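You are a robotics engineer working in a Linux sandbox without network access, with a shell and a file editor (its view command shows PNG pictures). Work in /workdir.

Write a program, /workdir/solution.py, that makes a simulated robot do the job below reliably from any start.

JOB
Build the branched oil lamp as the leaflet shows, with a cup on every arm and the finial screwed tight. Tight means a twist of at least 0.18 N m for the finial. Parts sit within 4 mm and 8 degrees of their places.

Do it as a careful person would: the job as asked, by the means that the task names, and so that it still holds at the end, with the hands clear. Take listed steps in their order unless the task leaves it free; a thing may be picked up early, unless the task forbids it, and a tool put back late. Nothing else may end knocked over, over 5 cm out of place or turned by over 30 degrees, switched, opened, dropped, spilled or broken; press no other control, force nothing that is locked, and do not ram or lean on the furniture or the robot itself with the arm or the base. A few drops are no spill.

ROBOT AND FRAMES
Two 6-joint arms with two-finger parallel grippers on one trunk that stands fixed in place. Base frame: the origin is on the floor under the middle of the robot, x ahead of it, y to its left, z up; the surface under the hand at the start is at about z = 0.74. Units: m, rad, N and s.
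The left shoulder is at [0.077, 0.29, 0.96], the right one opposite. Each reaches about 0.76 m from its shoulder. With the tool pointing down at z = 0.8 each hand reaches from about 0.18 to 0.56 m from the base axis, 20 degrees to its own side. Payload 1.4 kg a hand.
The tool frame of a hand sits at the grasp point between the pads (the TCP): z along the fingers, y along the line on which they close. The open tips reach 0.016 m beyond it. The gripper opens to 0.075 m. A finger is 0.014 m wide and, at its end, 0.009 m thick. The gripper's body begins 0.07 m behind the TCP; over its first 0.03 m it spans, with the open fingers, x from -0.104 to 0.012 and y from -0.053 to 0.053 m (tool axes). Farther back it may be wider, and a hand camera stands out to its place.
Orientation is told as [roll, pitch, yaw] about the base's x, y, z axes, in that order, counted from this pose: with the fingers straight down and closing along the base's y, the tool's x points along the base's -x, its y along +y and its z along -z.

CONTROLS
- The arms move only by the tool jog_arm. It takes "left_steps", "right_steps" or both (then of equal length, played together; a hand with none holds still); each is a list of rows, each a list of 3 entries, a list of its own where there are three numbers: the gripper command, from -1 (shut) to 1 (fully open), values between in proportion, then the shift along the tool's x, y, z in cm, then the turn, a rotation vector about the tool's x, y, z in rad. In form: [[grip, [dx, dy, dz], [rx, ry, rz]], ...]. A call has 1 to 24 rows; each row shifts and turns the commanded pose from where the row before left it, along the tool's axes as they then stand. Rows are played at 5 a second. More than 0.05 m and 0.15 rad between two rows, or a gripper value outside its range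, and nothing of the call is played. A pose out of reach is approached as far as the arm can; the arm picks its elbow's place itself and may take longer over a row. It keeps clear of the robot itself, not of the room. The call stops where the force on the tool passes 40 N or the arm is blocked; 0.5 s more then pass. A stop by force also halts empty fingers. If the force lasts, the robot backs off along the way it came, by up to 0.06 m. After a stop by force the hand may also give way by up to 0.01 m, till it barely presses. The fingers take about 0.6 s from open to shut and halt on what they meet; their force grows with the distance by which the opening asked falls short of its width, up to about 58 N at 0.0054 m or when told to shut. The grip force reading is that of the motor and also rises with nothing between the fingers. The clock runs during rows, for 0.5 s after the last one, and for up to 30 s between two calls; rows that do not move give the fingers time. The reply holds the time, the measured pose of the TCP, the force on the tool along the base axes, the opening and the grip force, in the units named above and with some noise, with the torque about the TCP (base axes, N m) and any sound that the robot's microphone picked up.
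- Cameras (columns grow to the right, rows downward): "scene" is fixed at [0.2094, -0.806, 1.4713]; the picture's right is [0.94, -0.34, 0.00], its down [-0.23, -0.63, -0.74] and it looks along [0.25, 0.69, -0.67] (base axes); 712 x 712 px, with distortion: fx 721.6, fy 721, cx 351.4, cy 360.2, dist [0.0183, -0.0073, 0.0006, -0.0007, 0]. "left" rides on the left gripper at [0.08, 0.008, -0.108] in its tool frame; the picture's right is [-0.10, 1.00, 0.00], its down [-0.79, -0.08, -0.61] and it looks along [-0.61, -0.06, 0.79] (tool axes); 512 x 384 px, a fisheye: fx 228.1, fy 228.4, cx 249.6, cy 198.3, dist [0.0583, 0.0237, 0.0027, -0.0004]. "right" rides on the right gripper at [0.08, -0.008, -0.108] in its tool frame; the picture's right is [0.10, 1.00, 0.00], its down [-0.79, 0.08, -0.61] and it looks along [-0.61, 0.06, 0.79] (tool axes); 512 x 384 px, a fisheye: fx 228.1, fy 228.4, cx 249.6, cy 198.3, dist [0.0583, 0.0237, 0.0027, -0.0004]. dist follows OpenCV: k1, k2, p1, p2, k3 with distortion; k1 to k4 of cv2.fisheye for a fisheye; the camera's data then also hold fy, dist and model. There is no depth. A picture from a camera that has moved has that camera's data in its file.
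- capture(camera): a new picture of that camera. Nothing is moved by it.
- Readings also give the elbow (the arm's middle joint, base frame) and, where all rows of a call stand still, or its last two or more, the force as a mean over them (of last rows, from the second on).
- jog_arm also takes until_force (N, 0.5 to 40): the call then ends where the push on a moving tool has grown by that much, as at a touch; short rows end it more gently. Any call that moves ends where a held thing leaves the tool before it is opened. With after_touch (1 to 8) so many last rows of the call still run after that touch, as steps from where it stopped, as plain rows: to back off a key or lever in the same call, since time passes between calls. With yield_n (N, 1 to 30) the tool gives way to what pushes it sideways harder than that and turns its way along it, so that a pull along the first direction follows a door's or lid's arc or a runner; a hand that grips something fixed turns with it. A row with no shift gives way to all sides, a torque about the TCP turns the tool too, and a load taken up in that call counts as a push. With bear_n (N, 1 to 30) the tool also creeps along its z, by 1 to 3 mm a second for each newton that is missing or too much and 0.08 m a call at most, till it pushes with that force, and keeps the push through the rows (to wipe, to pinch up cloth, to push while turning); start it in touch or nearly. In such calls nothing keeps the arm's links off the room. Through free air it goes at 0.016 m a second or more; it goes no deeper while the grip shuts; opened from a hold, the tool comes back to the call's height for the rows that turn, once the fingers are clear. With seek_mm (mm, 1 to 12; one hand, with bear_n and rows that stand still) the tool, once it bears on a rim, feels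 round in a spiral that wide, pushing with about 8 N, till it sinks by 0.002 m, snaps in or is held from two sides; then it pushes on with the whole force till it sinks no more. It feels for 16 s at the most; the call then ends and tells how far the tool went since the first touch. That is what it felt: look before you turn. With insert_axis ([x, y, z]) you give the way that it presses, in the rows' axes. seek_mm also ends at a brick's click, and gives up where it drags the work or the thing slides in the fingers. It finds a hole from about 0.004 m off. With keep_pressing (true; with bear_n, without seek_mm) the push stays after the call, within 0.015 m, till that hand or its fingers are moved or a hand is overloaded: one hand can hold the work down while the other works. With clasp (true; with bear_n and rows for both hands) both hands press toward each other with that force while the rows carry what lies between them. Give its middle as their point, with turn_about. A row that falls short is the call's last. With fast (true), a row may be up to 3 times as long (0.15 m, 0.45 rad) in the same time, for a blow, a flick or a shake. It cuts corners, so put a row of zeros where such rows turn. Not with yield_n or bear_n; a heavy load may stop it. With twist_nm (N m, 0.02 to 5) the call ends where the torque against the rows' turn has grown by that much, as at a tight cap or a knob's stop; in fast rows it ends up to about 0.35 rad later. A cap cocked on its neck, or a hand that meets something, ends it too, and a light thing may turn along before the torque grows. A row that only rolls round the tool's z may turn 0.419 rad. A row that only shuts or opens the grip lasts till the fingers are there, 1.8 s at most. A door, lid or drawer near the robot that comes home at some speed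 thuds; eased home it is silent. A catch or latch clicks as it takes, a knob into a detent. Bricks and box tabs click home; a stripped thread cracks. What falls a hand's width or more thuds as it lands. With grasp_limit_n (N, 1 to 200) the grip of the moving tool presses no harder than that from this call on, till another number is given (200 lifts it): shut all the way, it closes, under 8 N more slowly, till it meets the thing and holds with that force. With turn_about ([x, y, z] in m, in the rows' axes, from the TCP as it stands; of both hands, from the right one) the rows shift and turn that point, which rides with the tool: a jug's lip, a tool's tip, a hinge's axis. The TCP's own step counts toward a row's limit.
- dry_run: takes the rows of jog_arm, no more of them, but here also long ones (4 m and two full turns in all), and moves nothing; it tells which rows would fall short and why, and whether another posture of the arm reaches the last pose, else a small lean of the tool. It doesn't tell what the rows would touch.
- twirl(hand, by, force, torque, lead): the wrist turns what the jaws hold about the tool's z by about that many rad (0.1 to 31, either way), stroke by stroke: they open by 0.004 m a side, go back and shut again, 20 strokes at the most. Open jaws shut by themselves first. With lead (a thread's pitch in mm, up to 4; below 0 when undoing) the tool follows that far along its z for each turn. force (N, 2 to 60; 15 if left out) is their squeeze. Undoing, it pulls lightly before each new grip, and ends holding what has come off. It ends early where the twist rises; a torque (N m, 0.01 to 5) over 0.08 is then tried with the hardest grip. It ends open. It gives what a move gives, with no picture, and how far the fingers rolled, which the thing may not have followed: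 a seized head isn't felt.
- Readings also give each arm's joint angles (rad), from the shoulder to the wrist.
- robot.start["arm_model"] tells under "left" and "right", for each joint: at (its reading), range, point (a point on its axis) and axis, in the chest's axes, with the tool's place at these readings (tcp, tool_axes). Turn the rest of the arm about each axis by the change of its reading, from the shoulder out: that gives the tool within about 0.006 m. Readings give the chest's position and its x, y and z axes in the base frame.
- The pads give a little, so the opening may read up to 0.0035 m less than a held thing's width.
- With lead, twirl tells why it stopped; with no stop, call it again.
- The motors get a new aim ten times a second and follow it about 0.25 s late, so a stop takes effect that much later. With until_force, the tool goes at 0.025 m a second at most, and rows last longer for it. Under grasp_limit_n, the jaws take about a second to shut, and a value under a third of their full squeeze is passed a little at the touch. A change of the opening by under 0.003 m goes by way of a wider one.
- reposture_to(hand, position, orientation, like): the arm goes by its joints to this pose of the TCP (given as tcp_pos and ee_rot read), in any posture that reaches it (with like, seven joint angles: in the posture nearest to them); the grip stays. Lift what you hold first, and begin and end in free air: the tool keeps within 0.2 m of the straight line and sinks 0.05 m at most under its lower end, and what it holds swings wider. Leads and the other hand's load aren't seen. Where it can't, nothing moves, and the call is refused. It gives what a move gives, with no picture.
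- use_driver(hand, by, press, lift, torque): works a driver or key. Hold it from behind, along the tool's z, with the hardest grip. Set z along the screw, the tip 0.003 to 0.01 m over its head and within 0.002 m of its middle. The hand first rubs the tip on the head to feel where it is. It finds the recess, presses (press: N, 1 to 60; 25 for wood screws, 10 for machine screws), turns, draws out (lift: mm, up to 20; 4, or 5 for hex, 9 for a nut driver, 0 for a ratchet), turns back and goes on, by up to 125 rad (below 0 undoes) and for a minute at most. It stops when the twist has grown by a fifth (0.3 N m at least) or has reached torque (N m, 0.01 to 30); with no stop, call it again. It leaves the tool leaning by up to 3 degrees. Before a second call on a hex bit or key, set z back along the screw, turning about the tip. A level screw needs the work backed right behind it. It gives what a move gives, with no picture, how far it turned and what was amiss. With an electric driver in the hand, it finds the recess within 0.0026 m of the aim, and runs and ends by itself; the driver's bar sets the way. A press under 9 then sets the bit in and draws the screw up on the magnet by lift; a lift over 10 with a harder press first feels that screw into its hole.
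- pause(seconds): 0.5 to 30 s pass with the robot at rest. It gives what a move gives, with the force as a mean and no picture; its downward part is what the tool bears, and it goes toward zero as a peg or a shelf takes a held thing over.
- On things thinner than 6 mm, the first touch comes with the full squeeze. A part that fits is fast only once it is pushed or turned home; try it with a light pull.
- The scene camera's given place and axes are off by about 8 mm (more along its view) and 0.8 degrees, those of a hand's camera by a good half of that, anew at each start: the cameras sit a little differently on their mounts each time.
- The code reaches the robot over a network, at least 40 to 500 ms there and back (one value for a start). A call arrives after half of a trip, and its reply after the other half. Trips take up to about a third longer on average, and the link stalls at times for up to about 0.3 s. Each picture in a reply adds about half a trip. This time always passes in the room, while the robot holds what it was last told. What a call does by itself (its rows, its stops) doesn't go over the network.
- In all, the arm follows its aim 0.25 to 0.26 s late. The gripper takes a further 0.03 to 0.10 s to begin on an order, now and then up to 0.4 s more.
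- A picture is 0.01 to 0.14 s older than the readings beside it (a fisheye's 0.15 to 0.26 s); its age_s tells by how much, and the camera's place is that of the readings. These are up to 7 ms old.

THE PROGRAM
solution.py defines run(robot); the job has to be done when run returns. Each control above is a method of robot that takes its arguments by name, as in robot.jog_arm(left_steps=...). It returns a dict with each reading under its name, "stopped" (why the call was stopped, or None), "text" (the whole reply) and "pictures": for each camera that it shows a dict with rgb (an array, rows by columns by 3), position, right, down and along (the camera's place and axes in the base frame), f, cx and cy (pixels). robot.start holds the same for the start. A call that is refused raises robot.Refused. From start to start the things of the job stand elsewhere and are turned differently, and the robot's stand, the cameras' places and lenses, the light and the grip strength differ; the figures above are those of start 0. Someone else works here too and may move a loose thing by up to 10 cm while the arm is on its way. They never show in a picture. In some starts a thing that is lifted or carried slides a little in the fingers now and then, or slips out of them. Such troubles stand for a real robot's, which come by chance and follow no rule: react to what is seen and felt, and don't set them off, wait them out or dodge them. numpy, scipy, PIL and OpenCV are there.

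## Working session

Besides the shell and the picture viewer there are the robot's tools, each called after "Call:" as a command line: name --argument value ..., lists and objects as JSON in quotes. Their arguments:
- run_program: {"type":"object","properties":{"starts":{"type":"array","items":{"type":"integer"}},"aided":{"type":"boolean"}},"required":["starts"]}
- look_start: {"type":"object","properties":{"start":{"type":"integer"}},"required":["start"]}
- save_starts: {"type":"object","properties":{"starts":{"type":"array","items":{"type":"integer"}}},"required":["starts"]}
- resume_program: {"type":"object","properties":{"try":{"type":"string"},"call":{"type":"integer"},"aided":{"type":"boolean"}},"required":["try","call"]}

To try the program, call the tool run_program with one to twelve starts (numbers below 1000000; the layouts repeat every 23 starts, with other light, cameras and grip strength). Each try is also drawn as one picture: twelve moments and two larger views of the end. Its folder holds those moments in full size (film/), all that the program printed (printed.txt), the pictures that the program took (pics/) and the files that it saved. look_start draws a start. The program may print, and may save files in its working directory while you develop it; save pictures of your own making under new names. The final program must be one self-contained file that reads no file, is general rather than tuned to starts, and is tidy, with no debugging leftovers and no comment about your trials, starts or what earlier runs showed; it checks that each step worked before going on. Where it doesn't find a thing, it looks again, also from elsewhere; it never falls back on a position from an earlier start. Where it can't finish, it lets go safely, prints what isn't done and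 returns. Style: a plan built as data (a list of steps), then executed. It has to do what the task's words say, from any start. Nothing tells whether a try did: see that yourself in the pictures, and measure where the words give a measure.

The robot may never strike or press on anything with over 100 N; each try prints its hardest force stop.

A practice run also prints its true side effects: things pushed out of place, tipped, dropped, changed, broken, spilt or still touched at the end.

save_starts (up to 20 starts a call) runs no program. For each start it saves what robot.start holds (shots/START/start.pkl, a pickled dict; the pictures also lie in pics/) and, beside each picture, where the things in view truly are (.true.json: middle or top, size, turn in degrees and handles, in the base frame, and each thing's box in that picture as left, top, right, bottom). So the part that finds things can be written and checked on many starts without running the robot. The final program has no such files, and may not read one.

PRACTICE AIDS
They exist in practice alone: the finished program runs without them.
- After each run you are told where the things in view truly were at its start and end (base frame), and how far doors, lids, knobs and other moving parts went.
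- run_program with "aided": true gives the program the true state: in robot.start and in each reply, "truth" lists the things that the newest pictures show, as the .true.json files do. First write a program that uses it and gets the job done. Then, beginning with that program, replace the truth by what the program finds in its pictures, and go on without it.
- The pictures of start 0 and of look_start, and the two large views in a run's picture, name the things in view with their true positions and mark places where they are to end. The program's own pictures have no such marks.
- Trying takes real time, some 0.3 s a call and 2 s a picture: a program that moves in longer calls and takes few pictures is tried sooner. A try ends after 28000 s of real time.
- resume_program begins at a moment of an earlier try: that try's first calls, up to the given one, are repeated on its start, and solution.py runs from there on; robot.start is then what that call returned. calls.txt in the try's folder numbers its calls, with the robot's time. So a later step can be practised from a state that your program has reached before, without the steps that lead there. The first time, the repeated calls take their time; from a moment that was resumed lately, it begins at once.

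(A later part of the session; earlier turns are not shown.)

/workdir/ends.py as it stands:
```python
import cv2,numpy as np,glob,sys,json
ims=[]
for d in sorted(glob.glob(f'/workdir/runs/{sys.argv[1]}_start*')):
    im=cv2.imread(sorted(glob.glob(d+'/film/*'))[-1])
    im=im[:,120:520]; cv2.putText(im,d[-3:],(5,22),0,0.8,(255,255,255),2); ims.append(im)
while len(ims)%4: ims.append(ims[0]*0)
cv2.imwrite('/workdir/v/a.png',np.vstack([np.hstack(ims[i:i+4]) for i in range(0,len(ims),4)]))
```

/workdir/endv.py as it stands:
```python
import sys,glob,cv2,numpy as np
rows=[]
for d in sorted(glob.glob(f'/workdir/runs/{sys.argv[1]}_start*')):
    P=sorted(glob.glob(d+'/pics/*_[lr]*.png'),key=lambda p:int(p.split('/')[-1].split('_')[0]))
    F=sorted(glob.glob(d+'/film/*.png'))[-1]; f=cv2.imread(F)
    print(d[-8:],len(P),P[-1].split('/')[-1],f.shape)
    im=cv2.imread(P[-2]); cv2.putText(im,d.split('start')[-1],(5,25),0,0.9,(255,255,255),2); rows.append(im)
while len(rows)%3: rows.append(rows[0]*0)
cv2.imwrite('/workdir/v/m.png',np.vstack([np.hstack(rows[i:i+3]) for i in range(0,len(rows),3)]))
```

View /workdir/v/e1.png

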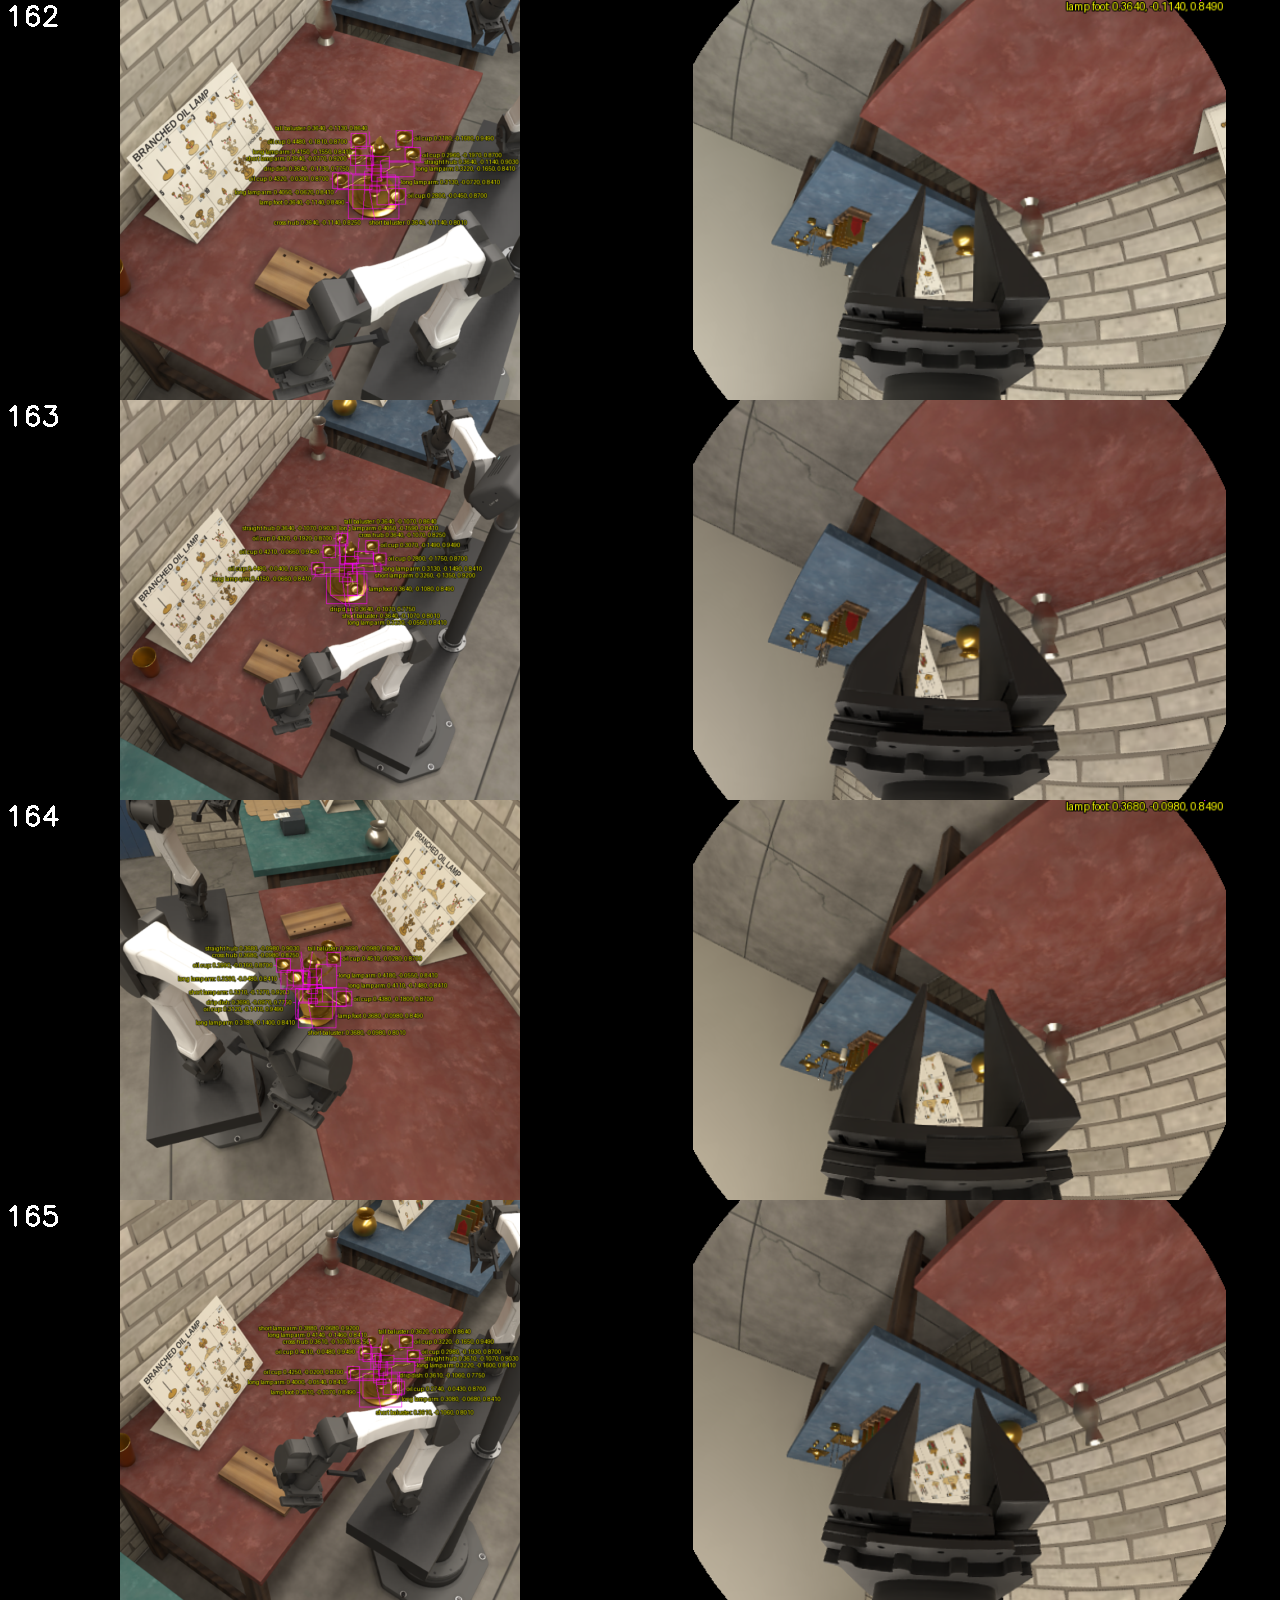

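View /workdir/v/e2.png

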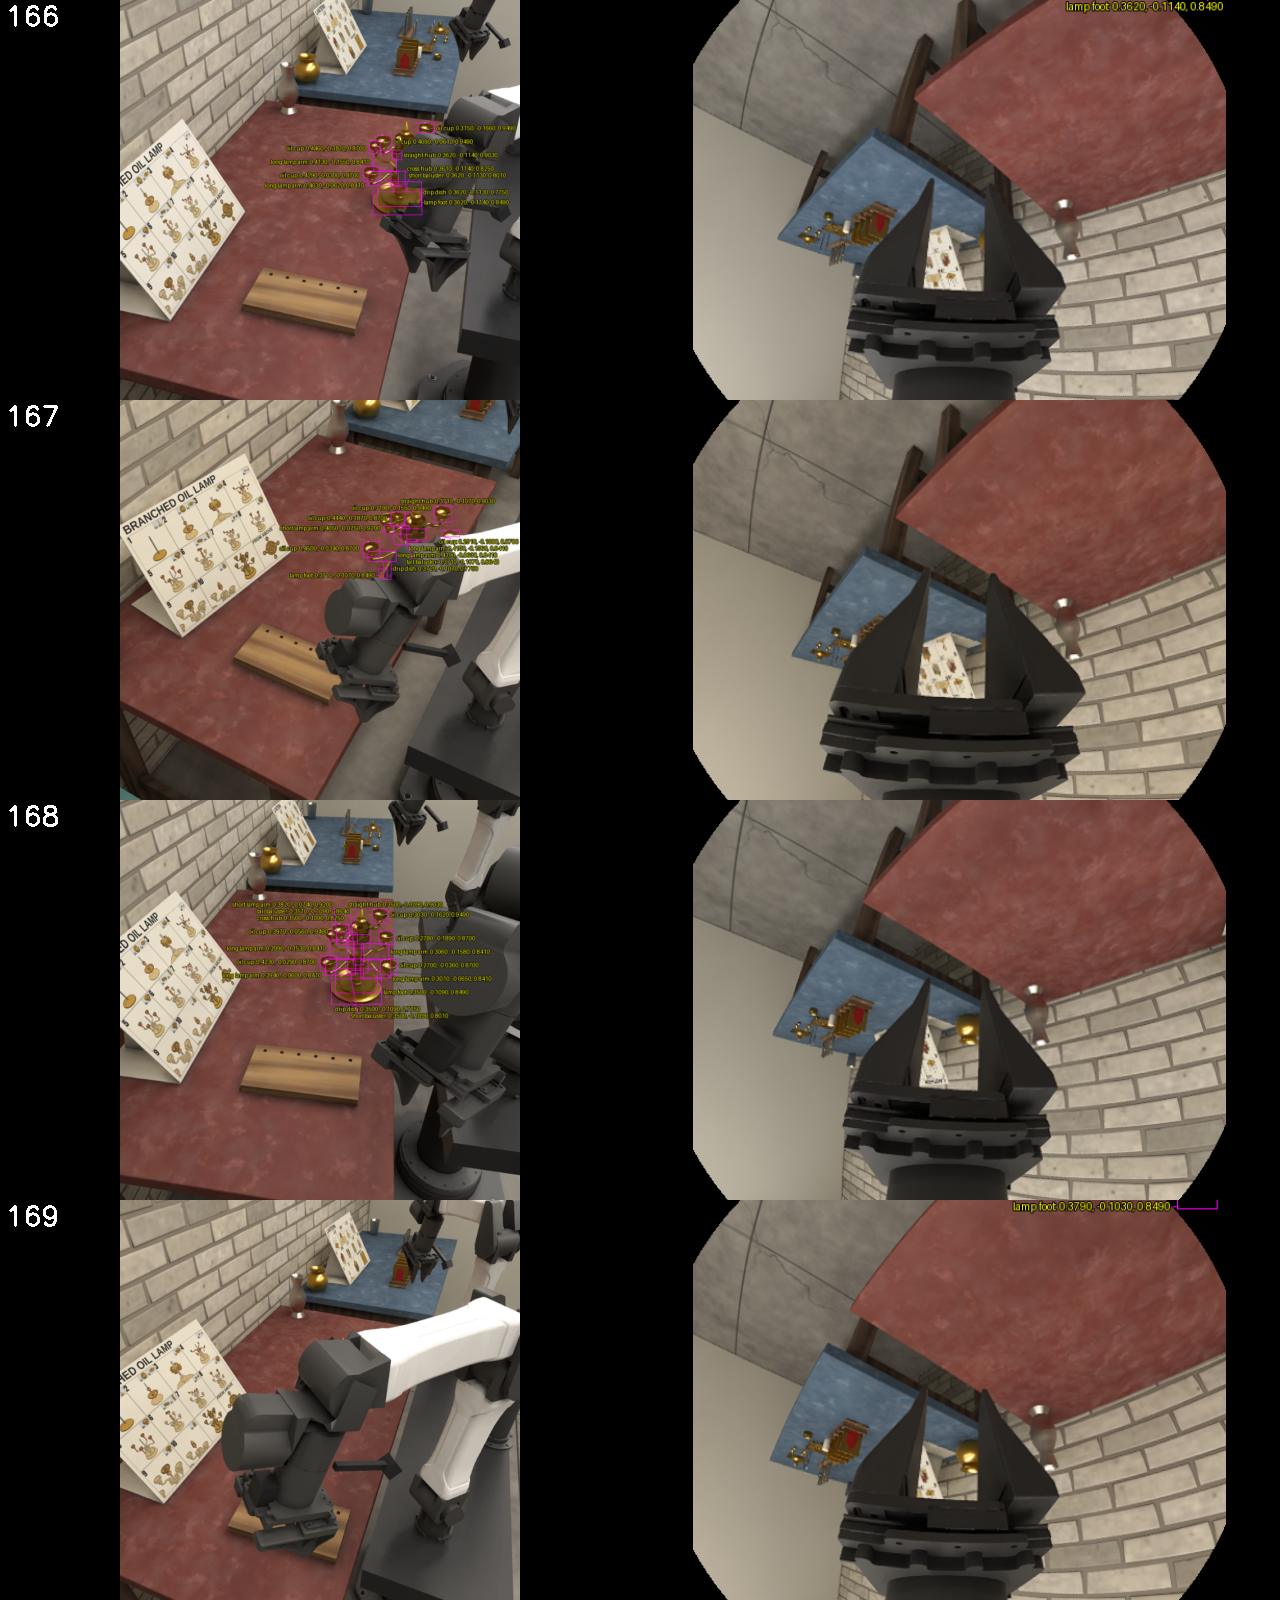

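View /workdir/runs/035_start169/film.png

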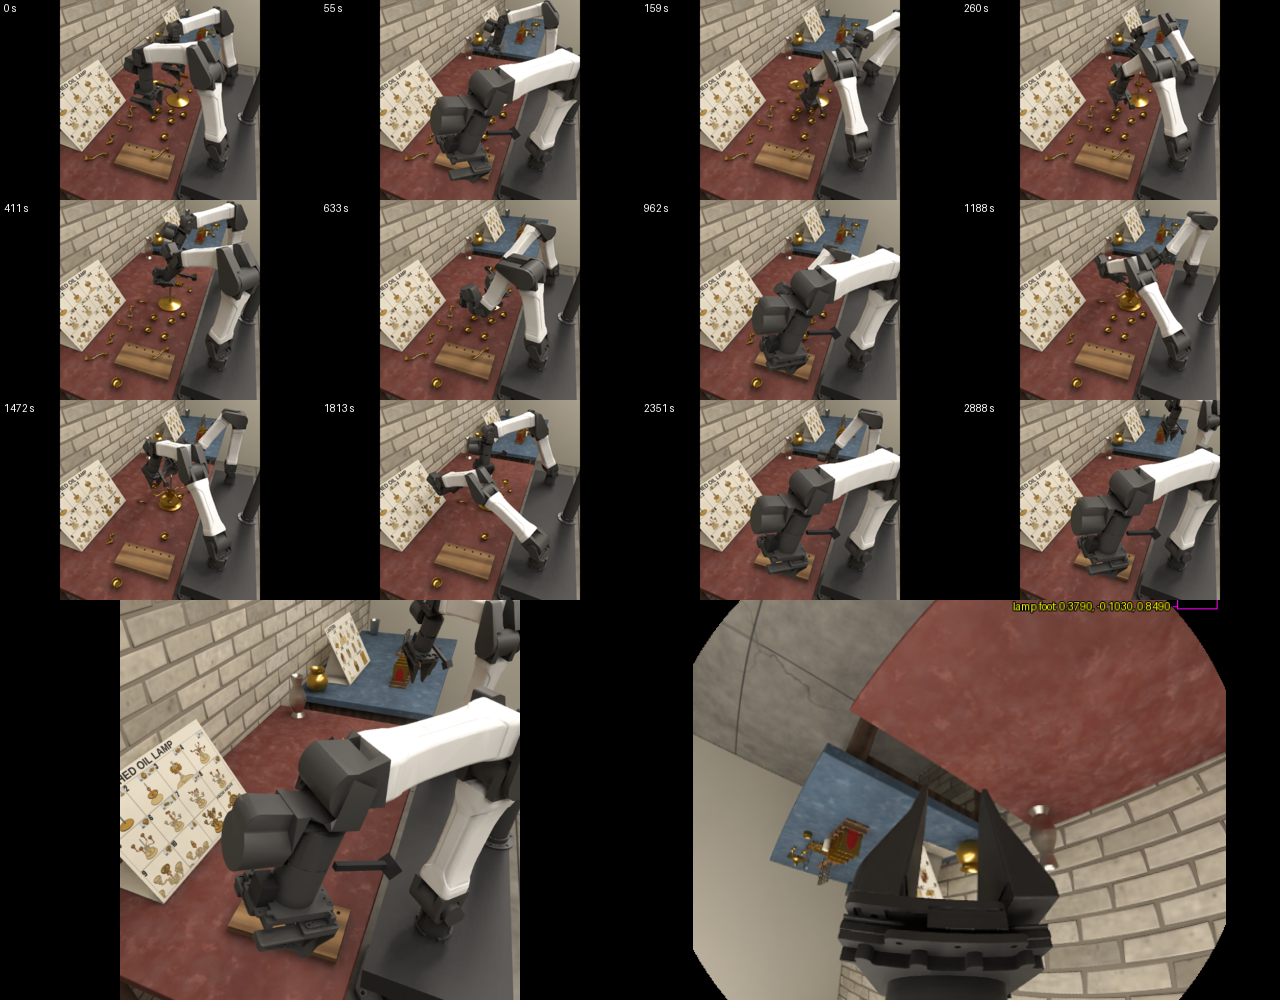

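```bash
cd /workdir; ls runs/035_start169; cat runs/035_start169/printed.txt; tail -30 runs/035_start169/calls.txt | cut -c1-220
```

```text
calls.txt
film.png
printed.txt
solution.py
mount tall baluster 1 of 1: the tall baluster slipped out of the fingers
mount short arm 2 of 2: the short arm slipped out of the fingers
The lamp is built.
1148 2836.8 s jog_arm
1149 2837.9 s jog_arm
1150 2839.0 s jog_arm
1151 2840.1 s jog_arm
1152 2841.2 s jog_arm
1153 2842.4 s jog_arm
1154 2843.5 s jog_arm
1155 2844.6 s jog_arm
1156 2845.8 s jog_arm
1157 2846.8 s jog_arm
1158 2847.9 s jog_arm
1159 2849.0 s jog_arm
1160 2850.3 s jog_arm
1161 2851.8 s jog_arm
1162 2852.0 s capture
1163 2852.3 s capture
1164 2857.6 s jog_arm
1165 2861.4 s jog_arm
1166 2861.6 s capture
1167 2864.5 s jog_arm
1168 2864.6 s capture
1169 2867.9 s jog_arm
1170 2868.1 s capture
1171 2874.2 s jog_arm
1172 2874.4 s capture
1173 2878.8 s jog_arm
1174 2878.9 s capture
1175 2881.6 s jog_arm
1176 2881.7 s capture
1177 2887.5 s jog_arm
```

Call:
run_program --starts '[170,171,172,173]'

```text
start 170: the program ran to its end; ended at 3471 s after 1445 calls; force stops 1, the hardest at 40 N; side effects: none; picture: runs/036_start170/film.png
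truly, at the start (base frame, m): lamp foot middle [0.338, -0.194, 0.849], turned -125.0 degrees; drip dish middle [0.7, -0.514, 0.751], turned 23.0 degrees; short baluster middle [0.449, -0.401, 0.755], turned 127.0 degrees; cross hub middle [0.388, -0.686, 0.749], turned -7.0 degrees; long lamp arm middle [0.648, 0.082, 0.749], turned -14.0 degrees; oil cup middle [0.443, -0.003, 0.754], turned 171.0 degrees; long lamp arm middle [0.632, -0.193, 0.747], turned -73.0 degrees; oil cup middle [0.303, -0.018, 0.754], turned 174.0 degrees; long lamp arm middle [0.276, 0.074, 0.748], turned 82.0 degrees; oil cup middle [0.48, -0.259, 0.754], turned 177.0 degrees; long lamp arm middle [0.645, 0.034, 0.747], turned -65.0 degrees; oil cup middle [0.541, -0.087, 0.754], turned -104.0 degrees; tall baluster middle [0.594, -0.382, 0.77], turned 100.0 degrees; straight hub middle [0.349, -0.368, 0.749], turned 0.0 degrees; short lamp arm middle [0.293, 0.192, 0.747], turned 101.0 degrees; oil cup middle [0.553, -0.195, 0.754], turned 112.0 degrees
truly, at the end (base frame, m): lamp foot middle [0.361, -0.118, 0.849], turned -133.0 degrees; drip dish middle [0.361, -0.118, 0.775], turned 76.0 degrees; short baluster middle [0.361, -0.118, 0.801], turned -116.0 degrees; cross hub middle [0.361, -0.117, 0.825], turned 45.0 degrees; long lamp arm middle [0.314, -0.164, 0.841], turned -135.0 degrees; oil cup middle [0.284, -0.193, 0.87], turned -22.0 degrees; long lamp arm middle [0.407, -0.071, 0.841], turned 45.0 degrees; oil cup middle [0.41, -0.066, 0.949], turned -170.0 degrees; long lamp arm middle [0.408, -0.164, 0.841], turned -45.0 degrees; oil cup middle [0.438, -0.193, 0.87], turned 166.0 degrees; long lamp arm middle [0.315, -0.071, 0.841], turned 135.0 degrees; oil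 cup middle [0.285, -0.041, 0.87], turned -57.0 degrees; tall baluster middle [0.361, -0.118, 0.864], turned 177.0 degrees; straight hub middle [0.361, -0.118, 0.903], turned 47.0 degrees; short lamp arm middle [0.329, -0.152, 0.92], turned -133.0 degrees; oil cup middle [0.313, -0.169, 0.949], turned 108.0 degrees
mount long arm 2 of 4: the long arm slipped out of the fingers
mount long arm 3 of 4: the long arm does not sit in the fingers as it should
find the parts: the long arm slipped out of the fingers
mount long arm 3 of 4: the long arm does not go on the cross hub
mount long arm 4 of 4: the long arm is not where it was
mount long arm 4 of 4: the long arm does not sit in the fingers as it should
The lamp is built.

start 171: the program ran to its end; ended at 2609 s after 1146 calls; force stops 0; side effects: none; picture: runs/036_start171/film.png
truly, at the start (base frame, m): lamp foot middle [0.375, -0.133, 0.849], turned -84.0 degrees; drip dish middle [0.681, -0.097, 0.751], turned -56.0 degrees; short baluster middle [0.427, -0.009, 0.755], turned -47.0 degrees; cross hub middle [0.227, -0.07, 0.749], turned -131.0 degrees; long lamp arm middle [0.361, 0.248, 0.747], turned -114.0 degrees; oil cup middle [0.336, 0.103, 0.754], turned -155.0 degrees; long lamp arm middle [0.565, 0.249, 0.747], turned -48.0 degrees; oil cup middle [0.23, 0.112, 0.754], turned 5.0 degrees; long lamp arm middle [0.581, 0.408, 0.748], turned -177.0 degrees; oil cup middle [0.566, 0.126, 0.754], turned 112.0 degrees; long lamp arm middle [0.4, 0.431, 0.769], turned 83.0 degrees; oil cup middle [0.493, 0.193, 0.754], turned 154.0 degrees; tall baluster middle [0.433, -0.352, 0.77], turned -135.0 degrees; straight hub middle [0.332, -0.315, 0.749], turned -139.0 degrees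; short lamp arm middle [0.441, 0.084, 0.747], turned -163.0 degrees; oil cup middle [0.291, 0.016, 0.754], turned 109.0 degrees
truly, at the end (base frame, m): lamp foot middle [0.355, -0.115, 0.849], turned -129.0 degrees; drip dish middle [0.355, -0.114, 0.775], turned -79.0 degrees; short baluster middle [0.356, -0.115, 0.801], turned -16.0 degrees; cross hub middle [0.355, -0.114, 0.825], turned 53.0 degrees; long lamp arm middle [0.408, -0.154, 0.841], turned -37.0 degrees; oil cup middle [0.291, -0.2, 0.87], turned -173.0 degrees; long lamp arm middle [0.395, -0.062, 0.841], turned 53.0 degrees; oil cup middle [0.421, -0.029, 0.87], turned 58.0 degrees; long lamp arm middle [0.303, -0.075, 0.841], turned 143.0 degrees; oil cup middle [0.399, -0.059, 0.949], turned 72.0 degrees; long lamp arm middle [0.316, -0.167, 0.841], turned -127.0 degrees; oil cup middle [0.312, -0.17, 0.949], turned 81.0 degrees; tall baluster middle [0.356, -0.115, 0.864], turned -17.0 degrees; straight hub middle [0.355, -0.114, 0.903], turned -128.0 degrees; short lamp arm middle [0.385, -0.077, 0.92], turned 52.0 degrees; oil cup middle [0.269, -0.049, 0.87], turned 70.0 degrees
mount cup 1 of 6: the cup is not where it was
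mount cup 3 of 6: the cup slipped out of the fingers
The lamp is built.

start 172: the program ran to its end; ended at 3126 s after 1274 calls; force stops 0; side effects: none; picture: runs/036_start172/film.png
truly, at the start (base frame, m): lamp foot middle [0.399, -0.139, 0.849], turned -50.0 degrees; drip dish middle [0.672, -0.244, 0.751], turned -149.0 degrees; short baluster middle [0.48, -0.486, 0.755], turned 129.0 degrees; cross hub middle [0.469, -0.325, 0.749], turned 131.0 degrees; long lamp arm middle [0.422, 0.43, 0.753], turned 65.0 degrees; oil cup middle [0.555, -0.026, 0.754], turned 48.0 degrees; long lamp arm middle [0.547, 0.222, 0.747], turned -170.0 degrees; oil cup middle [0.662, 0.189, 0.754], turned -28.0 degrees; long lamp arm middle [0.468, 0.183, 0.753], turned -93.0 degrees; oil cup middle [0.354, 0.068, 0.754], turned -52.0 degrees; long lamp arm middle [0.667, 0.078, 0.748], turned -43.0 degrees; oil cup middle [0.555, 0.047, 0.754], turned -40.0 degrees; tall baluster middle [0.396, -0.424, 0.77], turned -165.0 degrees; straight hub middle [0.55, -0.49, 0.749], turned -71.0 degrees; short lamp arm middle [0.571, 0.131, 0.747], turned 98.0 degrees; oil cup middle [0.586, -0.111, 0.754], turned 80.0 degrees
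truly, at the end (base frame, m): lamp foot middle [0.367, -0.104, 0.849], turned -47.0 degrees; drip dish middle [0.367, -0.104, 0.775], turned -57.0 degrees; short baluster middle [0.368, -0.104, 0.801], turned -168.0 degrees; cross hub middle [0.367, -0.104, 0.825], turned -45.0 degrees; long lamp arm middle [0.321, -0.15, 0.841], turned -135.0 degrees; oil cup middle [0.444, -0.028, 0.87], turned 44.0 degrees; long lamp arm middle [0.414, -0.058, 0.841], turned 45.0 degrees; oil cup middle [0.315, -0.152, 0.949], turned -85.0 degrees; long lamp arm middle [0.413, -0.151, 0.841], turned -45.0 degrees; oil cup middle [0.292, -0.027, 0.87], turned -62.0 degrees; long lamp arm middle [0.321, -0.057, 0.841], turned 135.0 degrees; oil cup middle [0.418, -0.056, 0.949], turned -62.0 degrees; tall baluster middle [0.367, -0.104, 0.864], turned -157.0 degrees; straight hub middle [0.367, -0.104, 0.903], turned 43.0 degrees; short lamp arm middle [0.401, -0.072, 0.92], turned 43.0 degrees; oil cup middle [0.291, -0.179, 0.87], turned 113.0 degrees
mount long arm 3 of 4: the long arm slipped out of the fingers
mount tall baluster 1 of 1: the tall baluster slipped out of the fingers
mount finial 1 of 1: the finial slipped out of the fingers
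mount finial 1 of 1: the finial slipped out of the fingers
The lamp is built.

start 173: the program ran to its end; ended at 3541 s after 1395 calls; force stops 0; side effects: none; picture: runs/036_start173/film.png
truly, at the start (base frame, m): lamp foot middle [0.367, -0.113, 0.849], turned -25.0 degrees; drip dish middle [0.635, -0.428, 0.751], turned 90.0 degrees; short baluster middle [0.431, -0.258, 0.755], turned 125.0 degrees; cross hub middle [0.257, -0.387, 0.749], turned 166.0 degrees; long lamp arm middle [0.313, 0.275, 0.769], turned 92.0 degrees; oil cup middle [0.355, 0.069, 0.754], turned 142.0 degrees; long lamp arm middle [0.56, 0.255, 0.747], turned 110.0 degrees; oil cup middle [0.422, 0.028, 0.754], turned -90.0 degrees; long lamp arm middle [0.393, 0.278, 0.769], turned 92.0 degrees; oil cup middle [0.371, 0.153, 0.754], turned 139.0 degrees; long lamp arm middle [0.601, 0.212, 0.747], turned -88.0 degrees; oil cup middle [0.59, -0.099, 0.754], turned 155.0 degrees; tall baluster middle [0.283, -0.295, 0.77], turned 75.0 degrees; straight hub middle [0.304, -0.581, 0.749], turned -65.0 degrees; short lamp arm middle [0.429, 0.425, 0.747], turned 43.0 degrees; oil cup middle [0.238, 0.023, 0.754], turned 175.0 degrees
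truly, at the end (base frame, m): lamp foot middle [0.358, -0.107, 0.849], turned -41.0 degrees; drip dish middle [0.358, -0.106, 0.775], turned 146.0 degrees; short baluster middle [0.358, -0.106, 0.801], turned 161.0 degrees; cross hub middle [0.358, -0.107, 0.825], turned 47.0 degrees; long lamp arm middle [0.403, -0.058, 0.841], turned 47.0 degrees; oil cup middle [0.279, -0.032, 0.87], turned 147.0 degrees; long lamp arm middle [0.31, -0.062, 0.841], turned 137.0 degrees; oil cup middle [0.285, -0.185, 0.87], turned 158.0 degrees; long lamp arm middle [0.313, -0.155, 0.841], turned -133.0 degrees; oil cup middle [0.309, -0.158, 0.949], turned 112.0 degrees; long lamp arm middle [0.406, -0.151, 0.841], turned -43.0 degrees; oil cup middle [0.432, -0.028, 0.87], turned -165.0 degrees; tall baluster middle [0.357, -0.106, 0.864], turned 26.0 degrees; straight hub middle [0.357, -0.106, 0.903], turned 47.0 degrees; short lamp arm middle [0.39, -0.072, 0.92], turned 47.0 degrees; oil cup middle [0.437, -0.18, 0.87], turned 18.0 degrees
mount long arm 2 of 4: the left hand was held up
mount long arm 2 of 4: the long arm slipped out of the fingers
mount long arm 4 of 4: the long arm does not go on the cross hub
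mount long arm 4 of 4: the long arm is not where it was
The lamp is built.
```

```bash
cd /workdir; cmp solution.py final_ctx20.py && echo same; timeout 20 python3 ends.py 036; timeout 20 python3 endv.py 036
```

```text
same
start170 397 1519_right.png (400, 640, 3)
start171 336 1212_right.png (400, 640, 3)
start172 374 1345_right.png (400, 640, 3)
start173 386 1469_right.png (400, 640, 3)
```

View /workdir/v/a.png

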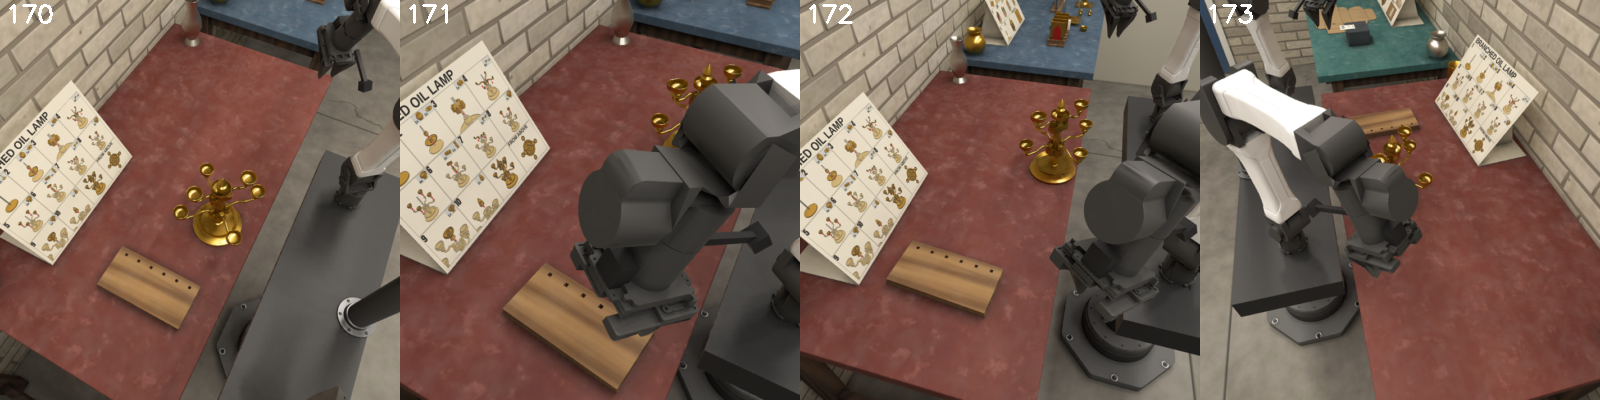

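View /workdir/v/m.png

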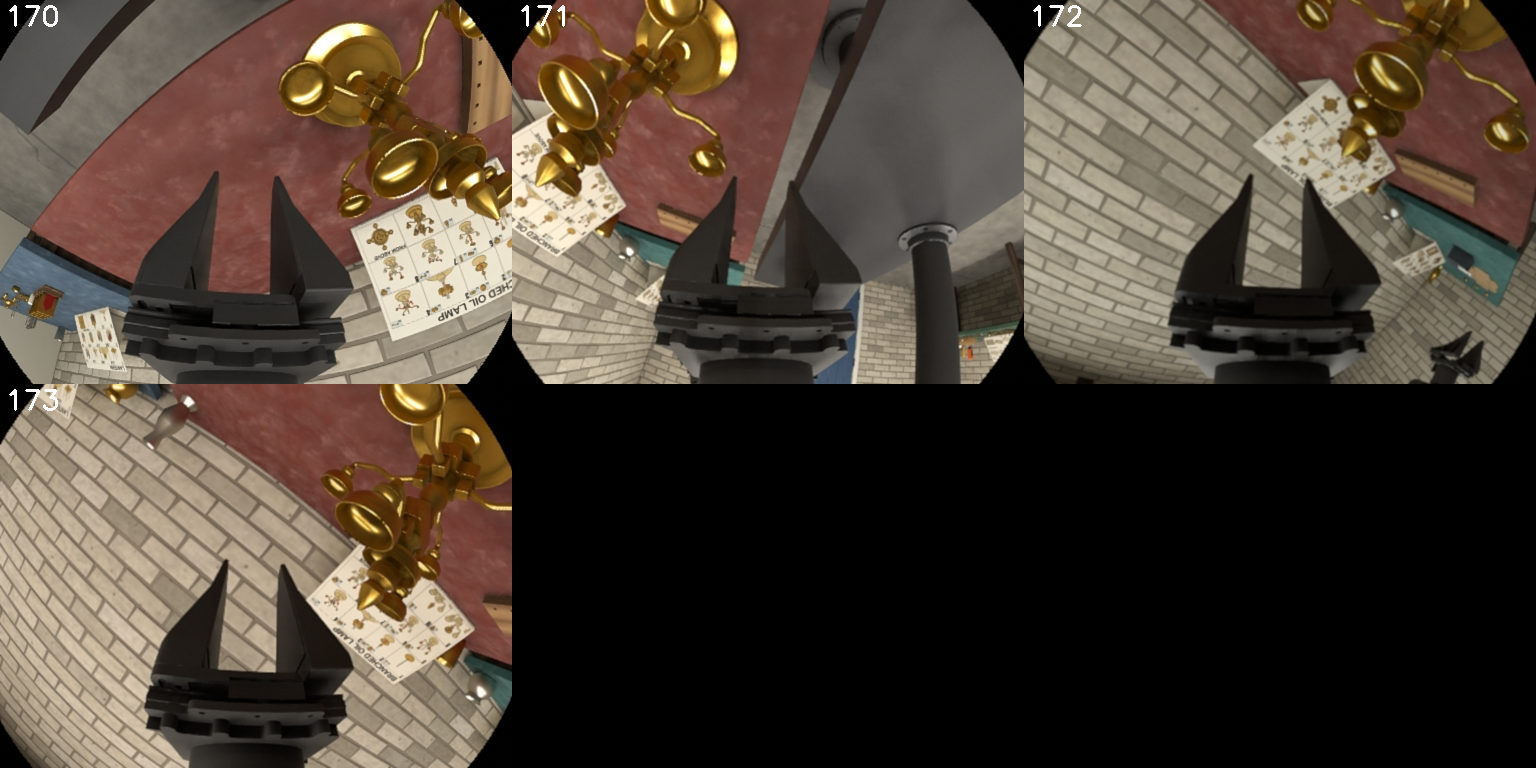

